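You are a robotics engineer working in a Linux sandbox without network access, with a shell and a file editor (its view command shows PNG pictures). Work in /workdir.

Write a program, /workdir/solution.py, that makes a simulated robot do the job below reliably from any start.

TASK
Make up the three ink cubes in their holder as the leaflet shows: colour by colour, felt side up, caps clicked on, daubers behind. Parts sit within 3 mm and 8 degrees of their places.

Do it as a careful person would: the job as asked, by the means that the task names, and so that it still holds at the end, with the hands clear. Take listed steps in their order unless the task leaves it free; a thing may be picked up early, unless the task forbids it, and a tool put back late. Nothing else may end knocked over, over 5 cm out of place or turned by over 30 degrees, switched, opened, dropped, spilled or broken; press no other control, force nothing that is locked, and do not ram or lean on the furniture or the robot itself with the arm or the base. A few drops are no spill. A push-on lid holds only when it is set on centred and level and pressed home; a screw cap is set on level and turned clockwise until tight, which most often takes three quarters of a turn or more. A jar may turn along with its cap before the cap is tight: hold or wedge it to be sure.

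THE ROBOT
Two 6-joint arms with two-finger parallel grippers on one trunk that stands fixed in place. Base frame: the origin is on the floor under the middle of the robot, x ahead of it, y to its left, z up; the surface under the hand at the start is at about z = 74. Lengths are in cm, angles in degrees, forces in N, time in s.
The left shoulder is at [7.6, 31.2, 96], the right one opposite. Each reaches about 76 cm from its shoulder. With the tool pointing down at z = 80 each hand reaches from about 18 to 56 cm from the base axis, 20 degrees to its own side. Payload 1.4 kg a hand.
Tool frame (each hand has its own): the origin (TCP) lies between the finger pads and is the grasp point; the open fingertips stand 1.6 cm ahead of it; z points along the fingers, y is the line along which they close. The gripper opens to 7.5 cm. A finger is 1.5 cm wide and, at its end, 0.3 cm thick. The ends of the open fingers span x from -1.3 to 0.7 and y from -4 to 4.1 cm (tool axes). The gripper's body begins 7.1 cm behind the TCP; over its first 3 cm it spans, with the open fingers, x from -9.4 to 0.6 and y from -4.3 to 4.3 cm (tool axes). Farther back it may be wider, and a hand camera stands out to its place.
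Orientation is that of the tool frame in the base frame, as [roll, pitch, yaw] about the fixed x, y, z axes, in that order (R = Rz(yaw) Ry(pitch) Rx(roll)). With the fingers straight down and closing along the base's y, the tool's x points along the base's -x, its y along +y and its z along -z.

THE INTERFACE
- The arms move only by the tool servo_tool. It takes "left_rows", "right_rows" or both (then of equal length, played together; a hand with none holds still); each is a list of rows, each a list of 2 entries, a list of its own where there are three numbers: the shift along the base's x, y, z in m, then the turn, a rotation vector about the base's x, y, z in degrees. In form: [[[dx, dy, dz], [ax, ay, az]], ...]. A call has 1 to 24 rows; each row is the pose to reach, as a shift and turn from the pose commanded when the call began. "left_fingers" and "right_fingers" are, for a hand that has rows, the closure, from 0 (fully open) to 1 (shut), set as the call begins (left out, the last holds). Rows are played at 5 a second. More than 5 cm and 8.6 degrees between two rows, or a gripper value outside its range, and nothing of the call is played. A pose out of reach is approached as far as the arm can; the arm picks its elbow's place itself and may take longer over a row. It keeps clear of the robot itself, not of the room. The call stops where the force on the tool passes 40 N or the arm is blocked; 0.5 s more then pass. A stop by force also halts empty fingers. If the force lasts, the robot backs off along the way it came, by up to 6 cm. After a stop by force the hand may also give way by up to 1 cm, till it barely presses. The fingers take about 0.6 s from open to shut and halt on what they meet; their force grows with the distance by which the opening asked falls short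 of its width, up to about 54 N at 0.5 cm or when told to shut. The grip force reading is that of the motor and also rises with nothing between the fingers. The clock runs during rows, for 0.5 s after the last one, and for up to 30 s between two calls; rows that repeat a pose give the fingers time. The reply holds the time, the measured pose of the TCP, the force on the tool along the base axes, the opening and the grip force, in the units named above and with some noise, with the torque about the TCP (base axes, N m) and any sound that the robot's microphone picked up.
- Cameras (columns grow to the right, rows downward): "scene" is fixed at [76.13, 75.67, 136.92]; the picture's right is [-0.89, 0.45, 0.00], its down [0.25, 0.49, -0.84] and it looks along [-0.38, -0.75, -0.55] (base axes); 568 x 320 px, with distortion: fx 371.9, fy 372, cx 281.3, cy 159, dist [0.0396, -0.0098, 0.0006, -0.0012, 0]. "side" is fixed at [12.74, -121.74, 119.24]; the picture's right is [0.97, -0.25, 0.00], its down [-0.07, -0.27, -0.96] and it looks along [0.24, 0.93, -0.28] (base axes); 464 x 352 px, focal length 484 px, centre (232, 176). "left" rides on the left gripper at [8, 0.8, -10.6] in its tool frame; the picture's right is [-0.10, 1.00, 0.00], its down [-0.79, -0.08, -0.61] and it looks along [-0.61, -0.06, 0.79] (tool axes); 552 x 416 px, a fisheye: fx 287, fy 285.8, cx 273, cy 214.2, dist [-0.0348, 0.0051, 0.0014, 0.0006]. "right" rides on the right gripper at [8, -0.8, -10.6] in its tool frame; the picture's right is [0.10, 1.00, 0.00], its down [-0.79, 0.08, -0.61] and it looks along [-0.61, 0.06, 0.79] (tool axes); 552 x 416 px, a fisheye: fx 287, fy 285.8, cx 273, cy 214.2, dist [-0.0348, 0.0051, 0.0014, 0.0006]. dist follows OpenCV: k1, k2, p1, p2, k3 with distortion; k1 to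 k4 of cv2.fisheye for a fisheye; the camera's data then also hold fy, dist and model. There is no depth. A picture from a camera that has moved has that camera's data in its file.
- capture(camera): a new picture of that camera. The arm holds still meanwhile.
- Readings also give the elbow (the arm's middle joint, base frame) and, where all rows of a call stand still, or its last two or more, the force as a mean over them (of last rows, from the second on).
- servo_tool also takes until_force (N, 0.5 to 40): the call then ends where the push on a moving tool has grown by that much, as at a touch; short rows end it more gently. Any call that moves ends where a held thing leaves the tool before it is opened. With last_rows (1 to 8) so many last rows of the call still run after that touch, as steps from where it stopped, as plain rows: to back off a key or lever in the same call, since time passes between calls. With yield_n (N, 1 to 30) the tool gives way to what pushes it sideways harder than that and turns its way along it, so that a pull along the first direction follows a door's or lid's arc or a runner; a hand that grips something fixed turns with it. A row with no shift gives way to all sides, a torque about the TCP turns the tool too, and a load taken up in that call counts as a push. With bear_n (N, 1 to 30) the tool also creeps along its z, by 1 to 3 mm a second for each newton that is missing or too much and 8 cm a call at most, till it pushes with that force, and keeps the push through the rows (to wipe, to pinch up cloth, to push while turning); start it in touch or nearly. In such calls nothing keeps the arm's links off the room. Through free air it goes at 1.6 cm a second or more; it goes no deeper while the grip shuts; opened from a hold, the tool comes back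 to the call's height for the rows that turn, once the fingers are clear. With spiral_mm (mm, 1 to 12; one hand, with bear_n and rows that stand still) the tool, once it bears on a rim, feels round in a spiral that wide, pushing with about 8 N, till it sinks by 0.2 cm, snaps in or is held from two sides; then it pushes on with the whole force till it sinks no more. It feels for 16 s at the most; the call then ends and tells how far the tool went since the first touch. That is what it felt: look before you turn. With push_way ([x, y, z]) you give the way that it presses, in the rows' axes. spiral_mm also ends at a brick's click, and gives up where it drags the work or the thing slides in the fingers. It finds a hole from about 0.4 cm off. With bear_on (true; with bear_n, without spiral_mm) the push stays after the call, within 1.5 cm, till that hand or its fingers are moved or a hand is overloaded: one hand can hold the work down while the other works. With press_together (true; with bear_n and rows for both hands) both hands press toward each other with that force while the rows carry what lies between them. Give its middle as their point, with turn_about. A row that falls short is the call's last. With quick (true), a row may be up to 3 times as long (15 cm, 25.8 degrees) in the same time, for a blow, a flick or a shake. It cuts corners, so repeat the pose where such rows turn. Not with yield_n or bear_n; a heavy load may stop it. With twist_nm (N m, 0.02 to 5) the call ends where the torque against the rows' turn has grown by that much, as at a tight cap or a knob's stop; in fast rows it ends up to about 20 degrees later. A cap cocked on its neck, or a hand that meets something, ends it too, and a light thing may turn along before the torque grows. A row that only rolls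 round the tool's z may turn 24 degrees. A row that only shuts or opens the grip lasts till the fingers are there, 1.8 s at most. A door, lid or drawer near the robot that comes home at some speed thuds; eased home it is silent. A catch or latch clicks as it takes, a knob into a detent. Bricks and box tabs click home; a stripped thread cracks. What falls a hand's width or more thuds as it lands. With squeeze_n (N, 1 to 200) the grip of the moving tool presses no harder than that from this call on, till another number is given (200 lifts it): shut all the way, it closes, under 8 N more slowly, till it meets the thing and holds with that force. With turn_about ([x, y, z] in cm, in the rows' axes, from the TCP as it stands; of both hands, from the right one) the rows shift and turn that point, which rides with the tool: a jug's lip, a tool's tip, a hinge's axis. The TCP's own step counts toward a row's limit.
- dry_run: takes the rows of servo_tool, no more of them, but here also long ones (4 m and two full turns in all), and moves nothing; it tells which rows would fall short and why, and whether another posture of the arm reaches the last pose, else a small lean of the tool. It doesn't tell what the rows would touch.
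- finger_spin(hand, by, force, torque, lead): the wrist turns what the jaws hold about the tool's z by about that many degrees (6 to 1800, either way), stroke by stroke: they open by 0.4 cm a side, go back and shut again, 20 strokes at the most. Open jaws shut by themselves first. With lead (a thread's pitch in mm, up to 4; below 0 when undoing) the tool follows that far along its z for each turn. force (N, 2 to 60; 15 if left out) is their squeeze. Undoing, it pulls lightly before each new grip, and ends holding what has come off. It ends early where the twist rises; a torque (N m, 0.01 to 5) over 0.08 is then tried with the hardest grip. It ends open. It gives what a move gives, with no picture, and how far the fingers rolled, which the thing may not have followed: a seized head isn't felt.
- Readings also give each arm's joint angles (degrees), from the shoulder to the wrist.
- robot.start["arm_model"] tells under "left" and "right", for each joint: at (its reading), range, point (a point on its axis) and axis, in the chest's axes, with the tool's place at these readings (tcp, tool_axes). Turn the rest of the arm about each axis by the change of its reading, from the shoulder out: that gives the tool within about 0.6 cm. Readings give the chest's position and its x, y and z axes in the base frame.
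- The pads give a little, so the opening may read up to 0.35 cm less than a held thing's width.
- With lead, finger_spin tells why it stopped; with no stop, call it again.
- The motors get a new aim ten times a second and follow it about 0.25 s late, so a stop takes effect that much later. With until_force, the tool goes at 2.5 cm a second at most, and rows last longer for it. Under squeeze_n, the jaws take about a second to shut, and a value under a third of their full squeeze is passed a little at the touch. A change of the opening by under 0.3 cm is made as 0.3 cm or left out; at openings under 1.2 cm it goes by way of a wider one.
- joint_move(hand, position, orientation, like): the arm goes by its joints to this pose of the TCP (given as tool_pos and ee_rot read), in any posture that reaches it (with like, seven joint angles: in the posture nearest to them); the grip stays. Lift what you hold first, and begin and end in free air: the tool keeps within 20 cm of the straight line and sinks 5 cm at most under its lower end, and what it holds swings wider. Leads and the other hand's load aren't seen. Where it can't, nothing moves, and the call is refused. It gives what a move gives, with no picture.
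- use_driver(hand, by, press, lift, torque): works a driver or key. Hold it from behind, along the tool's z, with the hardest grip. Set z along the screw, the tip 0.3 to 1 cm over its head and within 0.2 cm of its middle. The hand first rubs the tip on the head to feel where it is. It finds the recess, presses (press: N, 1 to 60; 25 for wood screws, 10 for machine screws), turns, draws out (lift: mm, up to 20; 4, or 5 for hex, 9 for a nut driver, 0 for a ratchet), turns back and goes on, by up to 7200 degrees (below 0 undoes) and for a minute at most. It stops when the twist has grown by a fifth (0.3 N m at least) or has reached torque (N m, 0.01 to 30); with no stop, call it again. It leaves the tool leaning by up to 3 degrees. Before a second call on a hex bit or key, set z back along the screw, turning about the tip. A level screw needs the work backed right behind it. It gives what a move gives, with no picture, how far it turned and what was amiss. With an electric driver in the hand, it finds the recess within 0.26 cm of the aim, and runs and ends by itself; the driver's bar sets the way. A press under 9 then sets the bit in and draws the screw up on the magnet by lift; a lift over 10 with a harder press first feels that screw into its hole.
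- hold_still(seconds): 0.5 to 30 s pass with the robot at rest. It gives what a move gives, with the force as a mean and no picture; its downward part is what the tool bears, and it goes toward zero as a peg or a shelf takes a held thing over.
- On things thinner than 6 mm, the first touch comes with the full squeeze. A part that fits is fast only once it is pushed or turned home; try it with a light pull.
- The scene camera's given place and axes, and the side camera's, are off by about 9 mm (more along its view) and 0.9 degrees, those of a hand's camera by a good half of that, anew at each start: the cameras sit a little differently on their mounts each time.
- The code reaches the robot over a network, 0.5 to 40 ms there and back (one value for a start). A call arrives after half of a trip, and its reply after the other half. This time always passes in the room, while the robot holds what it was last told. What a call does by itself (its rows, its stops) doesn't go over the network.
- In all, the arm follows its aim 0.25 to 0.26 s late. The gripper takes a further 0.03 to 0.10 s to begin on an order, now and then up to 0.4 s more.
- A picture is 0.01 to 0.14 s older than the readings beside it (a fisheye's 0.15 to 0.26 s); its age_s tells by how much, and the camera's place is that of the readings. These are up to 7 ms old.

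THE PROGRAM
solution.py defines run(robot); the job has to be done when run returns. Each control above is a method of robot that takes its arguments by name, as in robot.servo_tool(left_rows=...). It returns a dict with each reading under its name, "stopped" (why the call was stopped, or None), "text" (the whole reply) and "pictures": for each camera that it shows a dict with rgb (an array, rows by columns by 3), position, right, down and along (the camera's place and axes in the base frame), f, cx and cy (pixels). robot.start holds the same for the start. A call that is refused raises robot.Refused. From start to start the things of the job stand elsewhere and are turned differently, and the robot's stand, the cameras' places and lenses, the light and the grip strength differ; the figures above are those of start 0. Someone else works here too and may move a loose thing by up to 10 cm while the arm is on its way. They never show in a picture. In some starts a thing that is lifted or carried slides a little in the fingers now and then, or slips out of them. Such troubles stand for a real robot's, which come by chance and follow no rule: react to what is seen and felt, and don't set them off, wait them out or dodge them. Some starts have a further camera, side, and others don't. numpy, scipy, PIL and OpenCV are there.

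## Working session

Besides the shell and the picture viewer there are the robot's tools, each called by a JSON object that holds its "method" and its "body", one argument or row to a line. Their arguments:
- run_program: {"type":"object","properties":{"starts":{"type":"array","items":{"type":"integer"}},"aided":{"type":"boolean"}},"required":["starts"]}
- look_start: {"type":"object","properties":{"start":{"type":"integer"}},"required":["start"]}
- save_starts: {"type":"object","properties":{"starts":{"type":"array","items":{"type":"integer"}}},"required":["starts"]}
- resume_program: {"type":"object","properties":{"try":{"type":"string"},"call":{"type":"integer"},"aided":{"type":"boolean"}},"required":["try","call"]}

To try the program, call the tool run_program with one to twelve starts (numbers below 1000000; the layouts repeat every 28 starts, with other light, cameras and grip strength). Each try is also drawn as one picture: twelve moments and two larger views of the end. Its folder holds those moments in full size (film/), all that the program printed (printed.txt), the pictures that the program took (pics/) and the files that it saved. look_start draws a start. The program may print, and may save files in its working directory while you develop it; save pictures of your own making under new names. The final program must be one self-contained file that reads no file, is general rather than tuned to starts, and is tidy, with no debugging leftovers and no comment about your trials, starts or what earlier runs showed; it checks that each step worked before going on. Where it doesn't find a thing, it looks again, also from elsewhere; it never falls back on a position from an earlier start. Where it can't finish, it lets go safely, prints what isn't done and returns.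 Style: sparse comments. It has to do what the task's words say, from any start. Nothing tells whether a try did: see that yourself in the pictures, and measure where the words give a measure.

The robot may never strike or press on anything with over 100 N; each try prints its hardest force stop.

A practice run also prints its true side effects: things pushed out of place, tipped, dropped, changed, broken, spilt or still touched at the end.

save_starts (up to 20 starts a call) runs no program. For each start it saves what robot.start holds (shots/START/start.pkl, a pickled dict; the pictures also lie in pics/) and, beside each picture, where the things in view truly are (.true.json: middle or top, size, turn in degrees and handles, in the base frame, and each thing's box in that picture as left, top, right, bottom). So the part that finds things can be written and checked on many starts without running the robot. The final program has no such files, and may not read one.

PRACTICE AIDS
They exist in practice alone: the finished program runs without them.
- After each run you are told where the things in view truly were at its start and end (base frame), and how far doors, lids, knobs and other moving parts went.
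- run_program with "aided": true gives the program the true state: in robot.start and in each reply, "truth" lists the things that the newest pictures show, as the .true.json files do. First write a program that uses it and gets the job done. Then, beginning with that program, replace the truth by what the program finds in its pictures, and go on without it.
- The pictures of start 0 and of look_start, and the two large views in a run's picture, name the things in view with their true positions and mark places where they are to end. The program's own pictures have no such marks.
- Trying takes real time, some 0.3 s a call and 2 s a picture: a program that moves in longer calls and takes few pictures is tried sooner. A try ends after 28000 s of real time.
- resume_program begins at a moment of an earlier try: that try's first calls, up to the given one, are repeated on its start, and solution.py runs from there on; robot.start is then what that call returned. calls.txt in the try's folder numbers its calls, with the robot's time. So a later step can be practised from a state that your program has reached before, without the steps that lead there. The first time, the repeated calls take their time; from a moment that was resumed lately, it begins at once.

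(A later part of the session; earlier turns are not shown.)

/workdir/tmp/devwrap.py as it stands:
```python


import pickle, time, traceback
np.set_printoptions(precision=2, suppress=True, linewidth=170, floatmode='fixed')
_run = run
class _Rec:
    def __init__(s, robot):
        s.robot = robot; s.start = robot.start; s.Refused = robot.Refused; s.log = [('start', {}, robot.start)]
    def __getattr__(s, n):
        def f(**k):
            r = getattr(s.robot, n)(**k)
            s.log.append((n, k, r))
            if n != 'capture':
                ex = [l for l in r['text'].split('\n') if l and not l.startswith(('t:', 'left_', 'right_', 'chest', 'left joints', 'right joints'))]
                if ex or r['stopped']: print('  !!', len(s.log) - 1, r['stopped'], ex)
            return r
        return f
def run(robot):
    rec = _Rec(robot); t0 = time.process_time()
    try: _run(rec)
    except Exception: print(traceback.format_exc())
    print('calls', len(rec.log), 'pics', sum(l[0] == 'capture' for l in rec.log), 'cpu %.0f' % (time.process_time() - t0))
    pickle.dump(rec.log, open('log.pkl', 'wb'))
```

View /workdir/runs/011_start0/film.png

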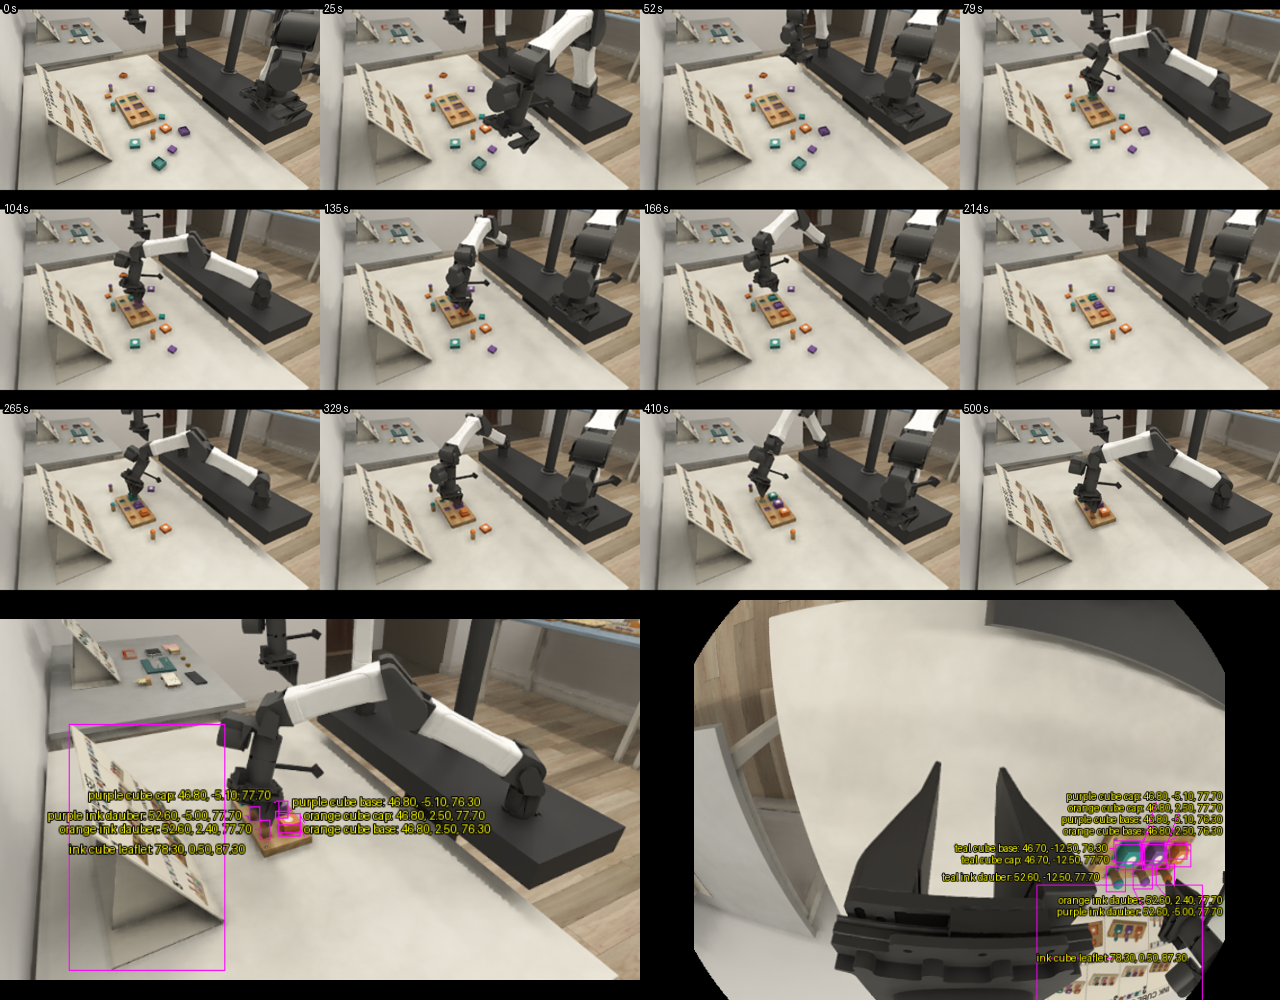

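```bash
cd /workdir && sed -i "s/'left joints', 'right joints'))\]/'left joints', 'right joints', 'stops so far', 'stopped in'))]/" tmp/devwrap.py && sed 's/np.float64//g' runs/011_start0/printed.txt | grep -v "None \['stops so far[^']*'\]$" | cut -c1-170 | tail -n +86 | head -44
```

```text
   push [-0.08 -0.06  0.25 -0.34  0.05 -0.22] corner [-0.08 -0.06 -0.25] [1.20 0.40 3.00]
   push [-0.05 -0.05  0.20 -0.54  0.06 -0.03] corner [-0.05 -0.05 -0.30] [1.90 1.20 6.20]
   push [-0.05 -0.09  0.08 -0.54  0.15 -0.13] corner [-0.05 -0.09 -0.42] [-0.10  0.30 10.90]
   push [-0.09 -0.12 -0.09 -0.65  0.16  0.06] corner [-0.09 -0.12 -0.59] [ 0.00 -0.40 18.30]
  !! 234 None ['heard: snap', 'stops so far: 2']
   push [-0.29 -0.26 -0.47 -1.25  0.74  0.03] corner [-0.29 -0.26 -0.97] [-0.50 -0.20 26.50]
  !! 235 stopped in row 7 (right hand): the arm was blocked; the commanded pose is now the measured one ['stops so far: 3', 'stopped in row 7 (right hand): the arm was bl
   push [-0.02 -0.16  0.13 -0.45  0.26 -0.03] corner [-0.02 -0.16 -0.37] [0.20 0.80 0.10]
   seated 78 93 [-0.05 -0.05  0.13 -0.18  0.33 -0.13]
Name(colour='orange', kind='cap') ('left', array([41.75, 15.44, 76.04]), (18.0), (0.6318444270167267), (5.0))
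   width 3.96 103 104
   held 92 93 [ 0.04 -0.02  0.03  0.07 -0.27 -0.10]
   held 94 99 [ 0.01  0.00 -0.01  0.03  0.09  0.01]
   holder 166 167 [-0.05 -0.00 -0.20  0.15 -0.02 -0.19]
  !! 261 stopped in row 2 (left hand): the force on the tool passed its limit at 40 N (the readings are from after the stop); the commanded pose is now the measured one [
   start [ 0.07 -0.01 -0.02  0.13  0.02 -0.01]
   push [ 0.04  0.04  0.65 -0.07 -0.18 -0.03] corner [0.04 0.04 0.15] [ 1.50 -0.80  3.80]
   push [ 0.03  0.03  0.63  0.03 -0.18 -0.02] corner [0.03 0.03 0.13] [-1.40  1.30  1.80]
   push [ 0.06  0.10  0.54  0.03 -0.18  0.08] corner [0.06 0.10 0.04] [ 0.50 -0.10  7.40]
   push [-0.04  0.09  0.36  0.13 -0.28 -0.01] corner [-0.04  0.09 -0.14] [ 0.20  0.50 12.40]
   push [-0.04  0.06  0.16  0.22 -0.08 -0.20] corner [-0.04  0.06 -0.34] [ 0.50 -0.20 19.30]
  !! 270 None ['heard: snap', 'stops so far: 4, the hardest at 40 N']
   push [-0.11  0.16 -1.05  0.51  0.43 -0.16] corner [-0.11  0.16 -1.55] [ 0.20  0.90 23.10]
  !! 271 stopped in row 7 (left hand): the arm was blocked; the commanded pose is now the measured one ['stops so far: 5, the hardest at 40 N', 'stopped in row 7 (left ha
   push [-0.02  0.02 -0.45 -0.28  0.21 -0.04] corner [-0.02  0.02 -0.95] [ 1.00 -0.10  0.10]
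   seated 69 104 [-0.01  0.04  0.13 -1.28  0.27 -0.34]
Name(colour='teal', kind='dauber') ('right', array([58.03, -8.81, 78.26]), (14.999999999999998), (0.6318444270167267), (25.0))
   width 2.11 60 60
   held 47 49 [ 0.04  0.02  0.08  0.22 -0.19  0.01]
   held 50 50 [ 0.03  0.00 -0.00  0.09 -0.20  0.00]
   holder 175 178 [ 0.04 -0.07 -0.01 -0.06  0.06 -0.05]
   start [-0.09 -0.05 -0.09 -0.16  0.16 -0.03]
   push [ 0.10  0.11  0.86  6.42 -6.45 -0.38] corner [ 0.10  0.12 -0.80] [-0.50 -0.40  4.70]
   push [ 0.12 -0.17  0.81  6.14 -6.65 -0.70] corner [ 0.12 -0.15 -0.84] [0.70 0.80 6.40]
   push [ 0.09  0.14  0.69 -0.74  0.16 -0.22] corner [ 0.09  0.14 -0.80] [-1.70  0.10 11.80]
   seated 46 46 [-0.06  0.01  0.80 -0.08  0.75  0.06]
Name(colour='purple', kind='dauber') ('right', array([ 54.41, -26.82,  78.27]), (-0.0), (0.6318444270167267), (15.0))
   width 2.11 50 55
   held 42 47 [ 0.04  0.01  0.01 -0.43  0.21 -0.02]
   held 48 49 [ 0.02  0.00 -0.01 -0.05 -0.04 -0.00]
   holder 131 134 [ 0.11 -0.06 -0.05  0.08  0.02 -0.07]
   start [ 0.06 -0.05  0.03 -0.13  0.03  0.01]
   push [-0.05  0.11  0.92  6.33 -6.09 -0.33] corner [-0.04  0.12 -0.74] [-0.70 -0.80  3.60]
   push [-0.01 -0.10  0.87  6.41 -6.49 -0.38] corner [-0.01 -0.09 -0.78] [-0.60  1.20  4.10]
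```

```bash
cd /workdir && ls && wc -l src/* && cat src/a_geom.py src/b_shapes.py
```

```text
build.sh
pics
runs
shots
solution.py
src
start0
tmp
   74 src/a_geom.py
  103 src/b_shapes.py
  223 src/c_view.py
  114 src/d_find.py
  232 src/e_arm.py
   94 src/f_plan.py
  218 src/g_job.py
 1058 total
"""Make up three ink cubes in their holder: bases, felts, caps, then daubers.

Lengths are in cm, angles in degrees, poses are 4 x 4 matrices in the base frame.
"""
from collections import namedtuple

import cv2
import numpy as np
from scipy import ndimage
from scipy.optimize import least_squares
from scipy.spatial.transform import Rotation

TABLE = 74.0
COLOURS = ('teal', 'purple', 'orange')
KINDS = ('base', 'felt', 'cap', 'dauber')
SIDE = {'left': 1, 'right': -1}
UP = np.array([0.0, 0.0, 1.0])

Name = namedtuple('Name', 'colour kind')


# ---------------------------------------------------------------- poses

def pose(position=(0, 0, 0), turn=(0, 0, 0)):
    T = np.eye(4)
    T[:3, :3] = cv2.Rodrigues(np.radians(np.asarray(turn, float)))[0]
    T[:3, 3] = position
    return T


def inv(T):
    return np.linalg.inv(T)


def apply(T, points):
    return np.asarray(points, float) @ T[:3, :3].T + T[:3, 3]


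def turn_of(T):
    return Rotation.from_matrix(T[:3, :3]).as_rotvec(degrees=True)


def twist(T):
    return np.r_[T[:3, 3], turn_of(T)]


def shifted(T, shift):
    return pose(shift) @ T


def upright(x, y, z, yaw):
    return pose((x, y, z), (0, 0, yaw))


def yaw_of(T):
    return np.degrees(np.arctan2(T[1, 0] - T[0, 1], T[0, 0] + T[1, 1]))


def tilt_of(T):
    return np.degrees(np.arccos(np.clip(T[2, 2], -1, 1)))


def wrap(angle, period=360):
    return (angle + period / 2) % period - period / 2


def unit(v):
    return v / (np.linalg.norm(v, axis=-1, keepdims=True) + 1e-12)


def hand_pose(position, yaw, pitch):
    """Tool pose with a level closing line; pitch leans the fingers away from the camera's side."""
    return upright(*position, yaw) @ pose(turn=(0, 180 - pitch, 0))



# ---------------------------------------------------------------- shapes

AXES = np.array([[1.0, 0, 0], [0, 1, 0], [-1, 0, 0], [0, -1, 0]])


def square_edges(half, z, margin=0.3, step=0.22):
    """Rows of point, direction and outward normal along a level square."""
    along = np.linspace(margin - half, half - margin, int(2 * (half - margin) / step) + 1)
    return np.array([np.r_[n * half + np.cross(UP, n) * t + UP * z, np.cross(UP, n), n]
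                     for n in AXES for t in along])


def circle_edges(radius, z, count=28):
    a = np.arange(count) * 2 * np.pi / count
    n = np.c_[np.cos(a), np.sin(a), 0 * a]
    return np.c_[n * radius + UP * z, np.cross(UP, n), n]


def facing(edges, outward, upward):
    return np.c_[edges[:, :6], outward * edges[:, 6:] + upward * UP]


def solid(*levels):
    """Points of a convex body, from squares (half width, corner radius, height) or circles (radius, height)."""
    rings = []
    for half, *radius, z in levels:
        if radius:
            arc = [(half - radius[0] * (1 - np.cos(a)), half - radius[0] * (1 - np.sin(a)))
                   for a in np.linspace(0, np.pi / 2, 4)]
            rings += [n * a + np.cross(UP, n) * b + UP * z for n in AXES for a, b in arc]
        else:
            rings += list(circle_edges(half, z, 40)[:, :3])
    return np.array(rings)


def block(half, low, high):
    return np.array([[-half, -half, low], [half, half, high]])


class Shape:
    """A part with its origin in the middle of its underside; lines are edges inside its outline."""

    def __init__(self, width, height, pieces, coloured, lines):
        self.width, self.height, self.pieces, self.lines = width, height, pieces, lines
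        self.coloured = np.vstack(pieces) if coloured is None else coloured
        self.box = block(width / 2, 0, height)


def make_shapes(d):
    return {
        'base': Shape(4.0, 2.1, [solid((2.0, d[0], d[1]), (2.0, d[0], d[2])),
                                 solid((d[3], 0, 1.6), (d[3], 0, d[4]), (d[5], 0, d[6]))], None,
                      facing(square_edges(d[7], d[6]), -1, -0.12)),
        'felt': Shape(2.8, 1.5, [solid((1.4, d[8], d[9]), (1.4, d[8], d[10] - d[11]), (1.4 - d[11], d[8], d[10]))], None,
                      np.zeros((0, 9))),
        'cap': Shape(4.0, 1.6, [solid((2.0, d[14], d[15]), (2.0, d[14], d[16] - d[17]), (2.0 - d[17], d[14], d[16]))], None,
                     facing(circle_edges(d[18], d[19]), 0, 1)),
        'dauber': Shape(2.2, 4.8, [solid((d[20] - d[21], 0), (d[20], d[21]), (d[20], 3.3)),
                                   solid((d[22], d[23]), (d[22], d[24]), (d[25], d[26]), (d[27], 4.7), (0.1, 4.8))],
                        solid((d[22], d[28]), (d[22], d[24]), (d[25], d[26]), (d[27], 4.7), (0.1, 4.8)),
                        facing(circle_edges(d[22], d[28], 36), 1, -0.3)),
    }


DIMS = np.array([0.24, 0.07, 1.6, 1.71, 2.04, 1.5, 2.1, 1.44, 0.12, 0.58, 1.5, 0.1, 1.4, 0.1, 0.23, -0.03, 1.65, 0.11, 0.99, 1.64,
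                 0.99, 0.1, 1.1, 3.19, 4.18, 0.85, 4.6, 0.55, 3.61])
SHAPES = make_shapes(DIMS)

HOLDER_TOP = TABLE + 2.0
COLUMN = {'orange': 7.5, 'purple': 0.0, 'teal': -7.5}
DAUBER_ROW = 5.8
POCKETS = ((0.0, 2.05), (DAUBER_ROW, 1.05))
FRAME = 0.5
PLATE = np.array([[-4.0, -12.4, -2.0], [8.3, 12.4, 0.0]])


def frame_edges():
    """Edges of the holder's painted frames, with their colours; normals point off the paint."""
    edges, colours = [], []
    for colour, y in COLUMN.items():
        for x, half in POCKETS:
            for rim in (facing(square_edges(half, 0, step=0.35), -1, 0),
                        square_edges(half + FRAME, 0, margin=0.65, step=0.35)):
                edges.append(rim + np.r_[x, y, np.zeros(7)])
                colours += [COLOURS.index(colour)] * len(rim)
    return np.vstack(edges), np.array(colours)


FRAME_EDGES, FRAME_COLOURS = frame_edges()


def blocked(points, eye, box, grow):
    """Which of the points a box hides from the eye."""
    way = eye - points + 1e-9
    a, b = (box[0] - grow - points) / way, (box[1] + grow - points) / way
    enter, leave = np.minimum(a, b).max(1), np.maximum(a, b).min(1)
    return (leave > np.maximum(enter, 0)) & (enter < 1)


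def distance_to(box, points):
    return np.linalg.norm(np.maximum(np.maximum(box[0] - points, points - box[1]), 0), axis=-1)
```

```bash
cd /workdir && cat src/c_view.py src/d_find.py
```

```text
# ---------------------------------------------------------------- pictures

WOOD, WHITE, GRIPPER, NONE = 3, 4, 5, 6


class View:
    """A hand camera's picture, balanced on the table's white and sorted by colour."""

    def __init__(self, picture, camera):
        self.camera = camera
        self.focal = np.array([picture['f'], picture['fy']])
        self.centre = np.array([picture['cx'], picture['cy']])
        self.dist = np.asarray(picture['dist'], float)
        rgb = picture['rgb'].astype(np.float32)
        self.size = np.array(rgb.shape[1::-1])
        x, y = np.meshgrid(np.arange(20, self.size[0] - 20, 5), np.arange(5, self.size[1], 5))
        spots = self.on_level(np.stack([x, y], -1), TABLE)
        tones = rgb[y, x][(abs(spots[..., 0] - 50) < 30) & (abs(spots[..., 1]) < 55)]
        tones = tones if len(tones) > 200 else rgb[y, x].reshape(-1, 3)
        tones = tones[tones.min(1) > 0.62 * tones.max(1)]
        rgb /= np.median(tones[tones.sum(1) >= np.percentile(tones.sum(1), 60)], 0)
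        self.light = rgb ** 2.2
        hue, sat, value = cv2.split(cv2.cvtColor(cv2.GaussianBlur(rgb, (0, 0), 0.6), cv2.COLOR_RGB2HSV))
        chroma = sat * value
        label = np.full(hue.shape, NONE, np.uint8)
        label[(sat < 0.2) & (value > 0.5)] = WHITE
        label[(hue >= 28.5) & (hue < 48) & (sat > 0.22) & (chroma > 0.08)] = WOOD
        label[(hue > 158) & (hue < 200) & (sat > 0.3) & (chroma > 0.07)] = 0
        label[(hue > 245) & (hue < 305) & (sat > 0.24) & (chroma > 0.07)] = 1
        label[(hue > 10) & (hue < 28.5) & (sat > 0.45) & (chroma > 0.15)] = 2
        dark = (label == NONE) & (value < 0.5) & (chroma < 0.1)
        dark = cv2.morphologyEx(dark.astype(np.uint8), cv2.MORPH_OPEN, np.ones((3, 3)))
        _, blobs, stats, _ = cv2.connectedComponentsWithStats(dark)
        large = stats[:, cv2.CC_STAT_AREA] > 1500
        large[0] = False
        label[large[blobs]] = GRIPPER
        self.label = label
        self.masked = cv2.dilate((label == GRIPPER).astype(np.uint8), np.ones((5, 5)))
        self.masked[[0, 1, 2, -3, -2, -1]] = self.masked[:, [0, 1, 2, -3, -2, -1]] = 1

    def project(self, points):
        """Pixels of points given in the camera's frame."""
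        r = np.hypot(points[..., 0], points[..., 1]) + 1e-12
        angle = np.arctan2(r, points[..., 2])
        bent = angle * np.polyval(np.r_[self.dist[::-1], 1], angle ** 2)
        return points[..., :2] * (bent / r)[..., None] * self.focal + self.centre

    def pixels(self, points):
        return self.project(apply(inv(self.camera), points))

    def rays(self, pixels):
        flat = (np.asarray(pixels, float) - self.centre) / self.focal
        bent = np.linalg.norm(flat, axis=-1) + 1e-12
        angle = bent
        for _ in range(5):
            angle = bent / np.polyval(np.r_[self.dist[::-1], 1], angle ** 2)
        return np.concatenate([flat * (np.sin(angle) / bent)[..., None], np.cos(angle)[..., None]], -1)

    def on_level(self, pixels, z):
        rays = self.rays(pixels) @ self.camera[:3, :3].T
        return self.camera[:3, 3] + rays * ((z - self.camera[2, 3]) / np.minimum(rays[..., 2], -1e-3))[..., None]

    def at(self, image, pixels):
        index = np.clip(np.rint(pixels).astype(int), 0, self.size - 1)
        return image[index[..., 1], index[..., 0]]

    def share(self, *labels):
        return cv2.GaussianBlur(np.isin(self.label, labels).astype(np.float32), (0, 0), 0.8)

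    def normals(self, points, directions):
        """Pixels and picture normals of edge points given in the camera's frame."""
        pixels = self.project(points)
        along = unit(self.project(points + 0.01 * directions) - pixels)
        return pixels, along[:, ::-1] * (1, -1)

    def profiles(self, image, pixels, normals, span):
        """The image's slope across each edge, in half-pixel steps."""
        steps = np.arange(-span - 2.5, span + 2.6, 0.5)
        lines = pixels[:, None] + steps[:, None] * normals[:, None]
        along = normals[:, None, ::-1] * (1, -1)
        values = np.mean([cv2.remap(image, (lines + k * along).astype(np.float32), None, cv2.INTER_CUBIC)
                          for k in (-1.5, -0.5, 0.5, 1.5)], 0)
        return steps[4:-4], values, 2 * ndimage.gaussian_filter1d(values, 1.3, axis=1, order=1)[:, 4:-4]

    def find_outline(self, share, pixels, normals, span):
        """Offsets at which a colour ends along the outward normals, and their weights."""
        steps, _, slope = self.profiles(share, pixels, normals, span)
        offsets, height = peaks(steps, -slope * (1 - 0.3 * abs(steps) / span))
        found = pixels + (offsets[:, None] + 1) * normals
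        return offsets, ((height > 0.12) & (self.at(self.masked, found) == 0)).astype(float)

    def find_edges(self, pixels, normals, span):
        """Offsets of the sharpest change of any colour near the pixels, and their weights."""
        steps, values, slope = self.profiles(self.light, pixels, normals, span)
        offsets, height = peaks(steps, np.linalg.norm(slope, axis=2))
        contrast = height / (np.linalg.norm(values, axis=2).mean(1) + 0.03)
        return offsets, np.clip((contrast - 0.04) / 0.2, 0, 1) * (self.at(self.masked, pixels) == 0)


def peaks(steps, curves):
    inner = curves[:, 1:-1]
    tops = np.where((inner >= curves[:, :-2]) & (inner >= curves[:, 2:]), inner, 0)
    rows, i = np.arange(len(curves)), tops.argmax(1) + 1
    a, b, c = curves[rows, i - 1], curves[rows, i], curves[rows, i + 1]
    return steps[i] + 0.5 * np.clip(0.5 * (c - a) / np.maximum(2 * b - a - c, 1e-9), -0.5, 0.5), tops.max(1)


def hull_of(view, T, cloud):
    pixels = view.project(apply(T, cloud)).astype(np.float32)
    order = cv2.convexHull(pixels, returnPoints=False)[:, 0]
    return cloud[order], pixels[order]


def outline(view, T, cloud, step=4.0):
    """Points and directions round the silhouette of a convex cloud; their picture normals face out."""
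    hull, pixels = hull_of(view, T, cloud)
    sides = np.roll(hull, -1, 0) - hull
    lengths = np.linalg.norm(np.roll(pixels, -1, 0) - pixels, axis=1)
    ends = np.cumsum(lengths)
    marks = np.linspace(0, ends[-1], int(np.clip(ends[-1] / step, 24, 90)), endpoint=False)
    i = np.searchsorted(ends, marks, side='right')
    return np.c_[hull[i] + sides[i] * (1 - (ends[i] - marks) / lengths[i])[:, None], unit(sides[i])]


def depth_in(view, T, cloud, points):
    hull = hull_of(view, T, cloud)[1]
    return np.array([cv2.pointPolygonTest(hull, p, True) for p in view.project(apply(T, points)).tolist()])


def silhouette(view, T, pieces):
    rows = []
    for piece in pieces:
        edges = outline(view, T, piece)
        for other in pieces:
            if other is not piece:
                edges = edges[depth_in(view, T, other, edges[:, :3]) < -0.7]
        rows.append(edges)
    return np.vstack(rows)


def visible_edges(view, T, shape):
    lines = shape.lines[((inv(T)[:3, 3] - shape.lines[:, :3]) * shape.lines[:, 6:]).sum(1) > 0]
    inside = depth_in(view, T, np.vstack(shape.pieces), lines[:, :3]) > 3.5
    return np.vstack([silhouette(view, T, shape.pieces), lines[inside, :6]])


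def hidden_by(view, points, obstacles):
    """Which points (camera's frame) lie behind the gripper or one of the (pose, box) pairs (base frame)."""
    hidden = view.at(view.masked, view.project(points)) > 0
    for T, box in obstacles:
        back = inv(T) @ view.camera
        hidden |= blocked(apply(back, points), back[:3, 3], box, 0.1)
    return hidden


class Fit:
    """A pose in the camera's frame, how many edge points were found for it, and how many were sought."""

    def __init__(self, T, found=0, sought=1, information=None):
        self.T, self.found, self.sought, self.information = T, found, sought, information
        self.share = found / max(sought, 1)


def fit_edges(view, prior, sigma, measure, spans, start=None):
    """Move a pose (camera's frame) onto the picture's edges; sigma is the prior's spread in its own axes."""
    fit = Fit(prior if start is None else start)
    stiffness = 1 / np.asarray(sigma, float)
    for span in spans:
        points, targets, normals, weights, sought = measure(fit.T, span)
        if (weights > 0).sum() < 6:
            return Fit(fit.T, 0, sought)
        x = twist(inv(prior) @ fit.T)

        def misses(x):
            return ((view.project(apply(prior @ pose(x[:3], x[3:]), points)) - targets) * normals).sum(1)

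        slopes = np.array([misses(x + 1e-3 * e) - misses(x) for e in np.eye(6)]).T * 1e3
        for softness in (span / 2, span / 3, span / 5, span / 5):
            r = misses(x)
            w = weights / (1 + (r / softness) ** 2) / (0.35 * span) ** 2
            information = slopes.T @ (slopes * w[:, None])
            x = x - np.linalg.solve(information + np.diag(stiffness ** 2), slopes.T @ (w * r) + stiffness ** 2 * x)
        found = ((abs(misses(x)) < 0.45 * span) & (weights > 0)).sum()
        fit = Fit(prior @ pose(x[:3], x[3:]), found, sought, information)
    return fit


def part_measure(view, name, obstacles=()):
    shape, label = SHAPES[name.kind], COLOURS.index(name.colour)
    share = view.share(label, WOOD) if name.kind == 'dauber' else view.share(label)

    def measure(T, span):
        coarse = span > 1.5
        edges = silhouette(view, T, shape.pieces) if coarse else visible_edges(view, T, shape)
        points = apply(T, edges[:, :3])
        pixels, normals = view.normals(points, edges[:, 3:] @ T[:3, :3].T)
        offsets, weights = view.find_outline(share, pixels, normals, span) if coarse else view.find_edges(pixels, normals, span)
        seen = ~hidden_by(view, points, obstacles)
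        return edges[:, :3], pixels + offsets[:, None] * normals, normals, weights * seen, seen.sum()

    return measure


def holder_measure(view, obstacles=()):
    shares = [view.share(label) for label in range(3)]

    def measure(T, span):
        points = apply(T, FRAME_EDGES[:, :3])
        pixels, normals = view.normals(points, FRAME_EDGES[:, 3:6] @ T[:3, :3].T)
        width = ((view.project(points + FRAME * FRAME_EDGES[:, 6:] @ T[:3, :3].T) - pixels) * normals).sum(1)
        normals = normals * np.sign(width)[:, None]
        offsets, weights = np.zeros((2, len(points)))
        for label, share in enumerate(shares):
            own = FRAME_COLOURS == label
            if span > 1.5:
                offsets[own], weights[own] = view.find_outline(share, pixels[own], normals[own], span)
            else:
                offsets[own], weights[own] = view.find_edges(pixels[own], normals[own], span)
        seen = ~hidden_by(view, points, obstacles) & (abs(width) > (1.5 if span > 1.5 else 2.8))
        return FRAME_EDGES[:, :3], pixels + offsets[:, None] * normals, normals, weights * seen, seen.sum()

    return measure


# ---------------------------------------------------------------- finding things

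def find_holder(view):
    """A rough pose of the holder, from the pattern of its frames on a map of the table."""
    cell = 0.25
    x, y = np.meshgrid(np.arange(22, 80, cell), np.arange(-50, 50, cell), indexing='ij')
    pixels = view.pixels(np.stack([x, y, np.full(x.shape, HOLDER_TOP)], -1)).astype(np.float32)
    maps = [cv2.GaussianBlur(cv2.remap(view.share(label), pixels, None, cv2.INTER_LINEAR), (0, 0), 1.5)
            for label in range(4)]
    spots = np.stack(np.meshgrid(*[np.arange(-16, 16.1, cell)] * 2, indexing='ij'), -1)
    best = (-np.inf, None)
    for yaw in range(-24, 25, 6):
        for stretch in ((0.8, 0.9), (0.9, 0.95), (1, 1), (1.12, 1.06), (1.25, 1.12)):
            local = spots / stretch @ upright(0, 0, 0, yaw)[:2, :2]
            plate = ((local > PLATE[0, :2]) & (local < PLATE[1, :2])).all(-1)
            score = 0.3 * cv2.matchTemplate(maps[WOOD], (plate - 0.4 * ~plate).astype(np.float32), cv2.TM_CCORR) / plate.sum()
            for label, colour in enumerate(COLOURS):
                rings = sum(abs(abs(local - (row, COLUMN[colour])).max(-1) - half - FRAME / 2) < FRAME / 2
                            for row, half in POCKETS).astype(np.float32)
                score += cv2.matchTemplate(maps[label], rings / rings.sum() - plate / np.float32(plate.sum()), cv2.TM_CCORR)
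            i, j = np.unravel_index(score.argmax(), score.shape)
            best = max(best, (score[i, j], (x[i, j] + 16, y[i, j] + 16, HOLDER_TOP, yaw)))
    return upright(*best[1])


def fit_holder(view, guess, spread, obstacles=()):
    """The holder's pose in the camera's frame; spread is the guess's error in cm."""
    prior = inv(view.camera) @ guess
    spans = [s for s in (20, 14, 10, 7) if s < 1.5 * spread * view.focal[0] / np.linalg.norm(prior[:3, 3])]
    sigma = spread * np.array([1, 1, 1, 2, 2, 2])
    return fit_edges(view, prior, sigma, holder_measure(view, obstacles), spans + [5, 4, 2.5, 1.5, 1.5, 1.5])


def fit_part(view, name, guess, sigma, obstacles=(), spans=(8, 5, 3, 1.5, 1.5, 1.5)):
    """A part's fit, with its pose in the base frame."""
    fit = fit_edges(view, inv(view.camera) @ guess, sigma, part_measure(view, name, obstacles), spans)
    fit.T = view.camera @ fit.T
    return fit


def centroid(polygon):
    m = cv2.moments(polygon)
    return np.array([m['m10'], m['m01']]) / max(m['m00'], 1e-9)


def match_blob(view, blob, kind):
    """How well a part standing on the table explains a convex blob, and that part's pose."""
    cloud, back = SHAPES[kind].coloured, inv(view.camera)
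    level = TABLE + (cloud[:, 2].min() + cloud[:, 2].max()) / 2
    middle, area = centroid(blob), cv2.contourArea(blob)
    place = aim = view.on_level(middle, level)

    def seen_at(yaw):
        return hull_of(view, back @ upright(*place[:2], TABLE, yaw), cloud)[1]

    def overlap(yaw):
        hull = seen_at(yaw)
        common = cv2.intersectConvexConvex((hull + middle - centroid(hull)).astype(np.float32), blob)[0]
        return common / (area + cv2.contourArea(hull) - common)

    if not 0.55 < area / max(cv2.contourArea(seen_at(0)), 1) < 1.6:
        return 0.0, None
    yaw = 0 if kind == 'dauber' else max(range(0, 90, 15), key=overlap)
    yaw = 0 if kind == 'dauber' else max(range(yaw - 9, yaw + 10, 3), key=overlap)
    place = 2 * aim - view.on_level(centroid(seen_at(yaw)), level)
    return overlap(yaw), upright(*place[:2], TABLE, yaw)


def marks_agree(view, T, kind):
    """Caps have a white disc, daubers a wooden shaft; bases and felts have neither."""
    shape = SHAPES[kind]
    top = view.at(view.label, view.pixels(apply(T, circle_edges(0.5, shape.height)[:, :3])))
    if kind == 'dauber':
        shaft = view.pixels(apply(T, [(0, 0, z) for z in np.arange(0, 3, 0.2)]))
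        shaft = view.at(view.label, shaft)
        return 0.8 + 0.2 * min(3 * np.mean(shaft == WOOD), 1)
    return 1 - 0.5 * abs(np.mean(top > 2) - (kind == 'cap'))


def sight_parts(view):
    """Yields name, pose and score of whatever looks like a part on the table."""
    for label, colour in enumerate(COLOURS):
        mask = cv2.morphologyEx((view.label == label).astype(np.uint8), cv2.MORPH_OPEN, np.ones((2, 2)), anchor=(0, 0))
        mask = np.roll(mask, (1, 1), (0, 1))
        for contour in cv2.findContours(mask, cv2.RETR_EXTERNAL, cv2.CHAIN_APPROX_NONE)[0]:
            points = contour[:, 0]
            if len(points) < 20 or view.at(view.masked, points).mean() > 0.08:
                continue
            blob = cv2.convexHull(np.vstack([points + 0.5 * n for n in AXES[:, :2]]).astype(np.float32))[:, 0]
            x, y, _ = view.on_level(centroid(blob), TABLE + 1)
            if not (12 < x < 90 and abs(y) < 62):
                continue
            solidity = min(1.06 * cv2.contourArea(contour) / max(cv2.contourArea(cv2.convexHull(contour)), 1), 1)
            matches = [(*match_blob(view, blob, kind), kind) for kind in KINDS]
            matches = [(score * solidity * marks_agree(view, T, kind), kind, T) for score, T, kind in matches if score]
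            if matches:
                score, kind, T = max(matches, key=lambda m: m[0])
                if score > 0.7:
                    yield Name(colour, kind), T, score


def find_tip(view, guess):
    """The pixel of a fingertip, which points up in the picture."""
    zoom, half = 4, 24
    shade = cv2.getRectSubPix(view.light.max(2), (2 * half + 1,) * 2, tuple(guess))
    dark = cv2.resize(shade, None, fx=zoom, fy=zoom, interpolation=cv2.INTER_CUBIC) < 0.45 * np.percentile(shade, 75)
    blobs, _ = ndimage.label(dark)
    root = np.bincount(blobs[-1], minlength=2)[1:].argmax() + 1
    y, x = np.nonzero(blobs == root)
    if len(y) == 0 or y.min() == 0:
        return None
    return guess - half + (np.array([x[y < y.min() + 2 * zoom].mean(), y.min() - 0.5]) + 0.5) / zoom - 0.5
```

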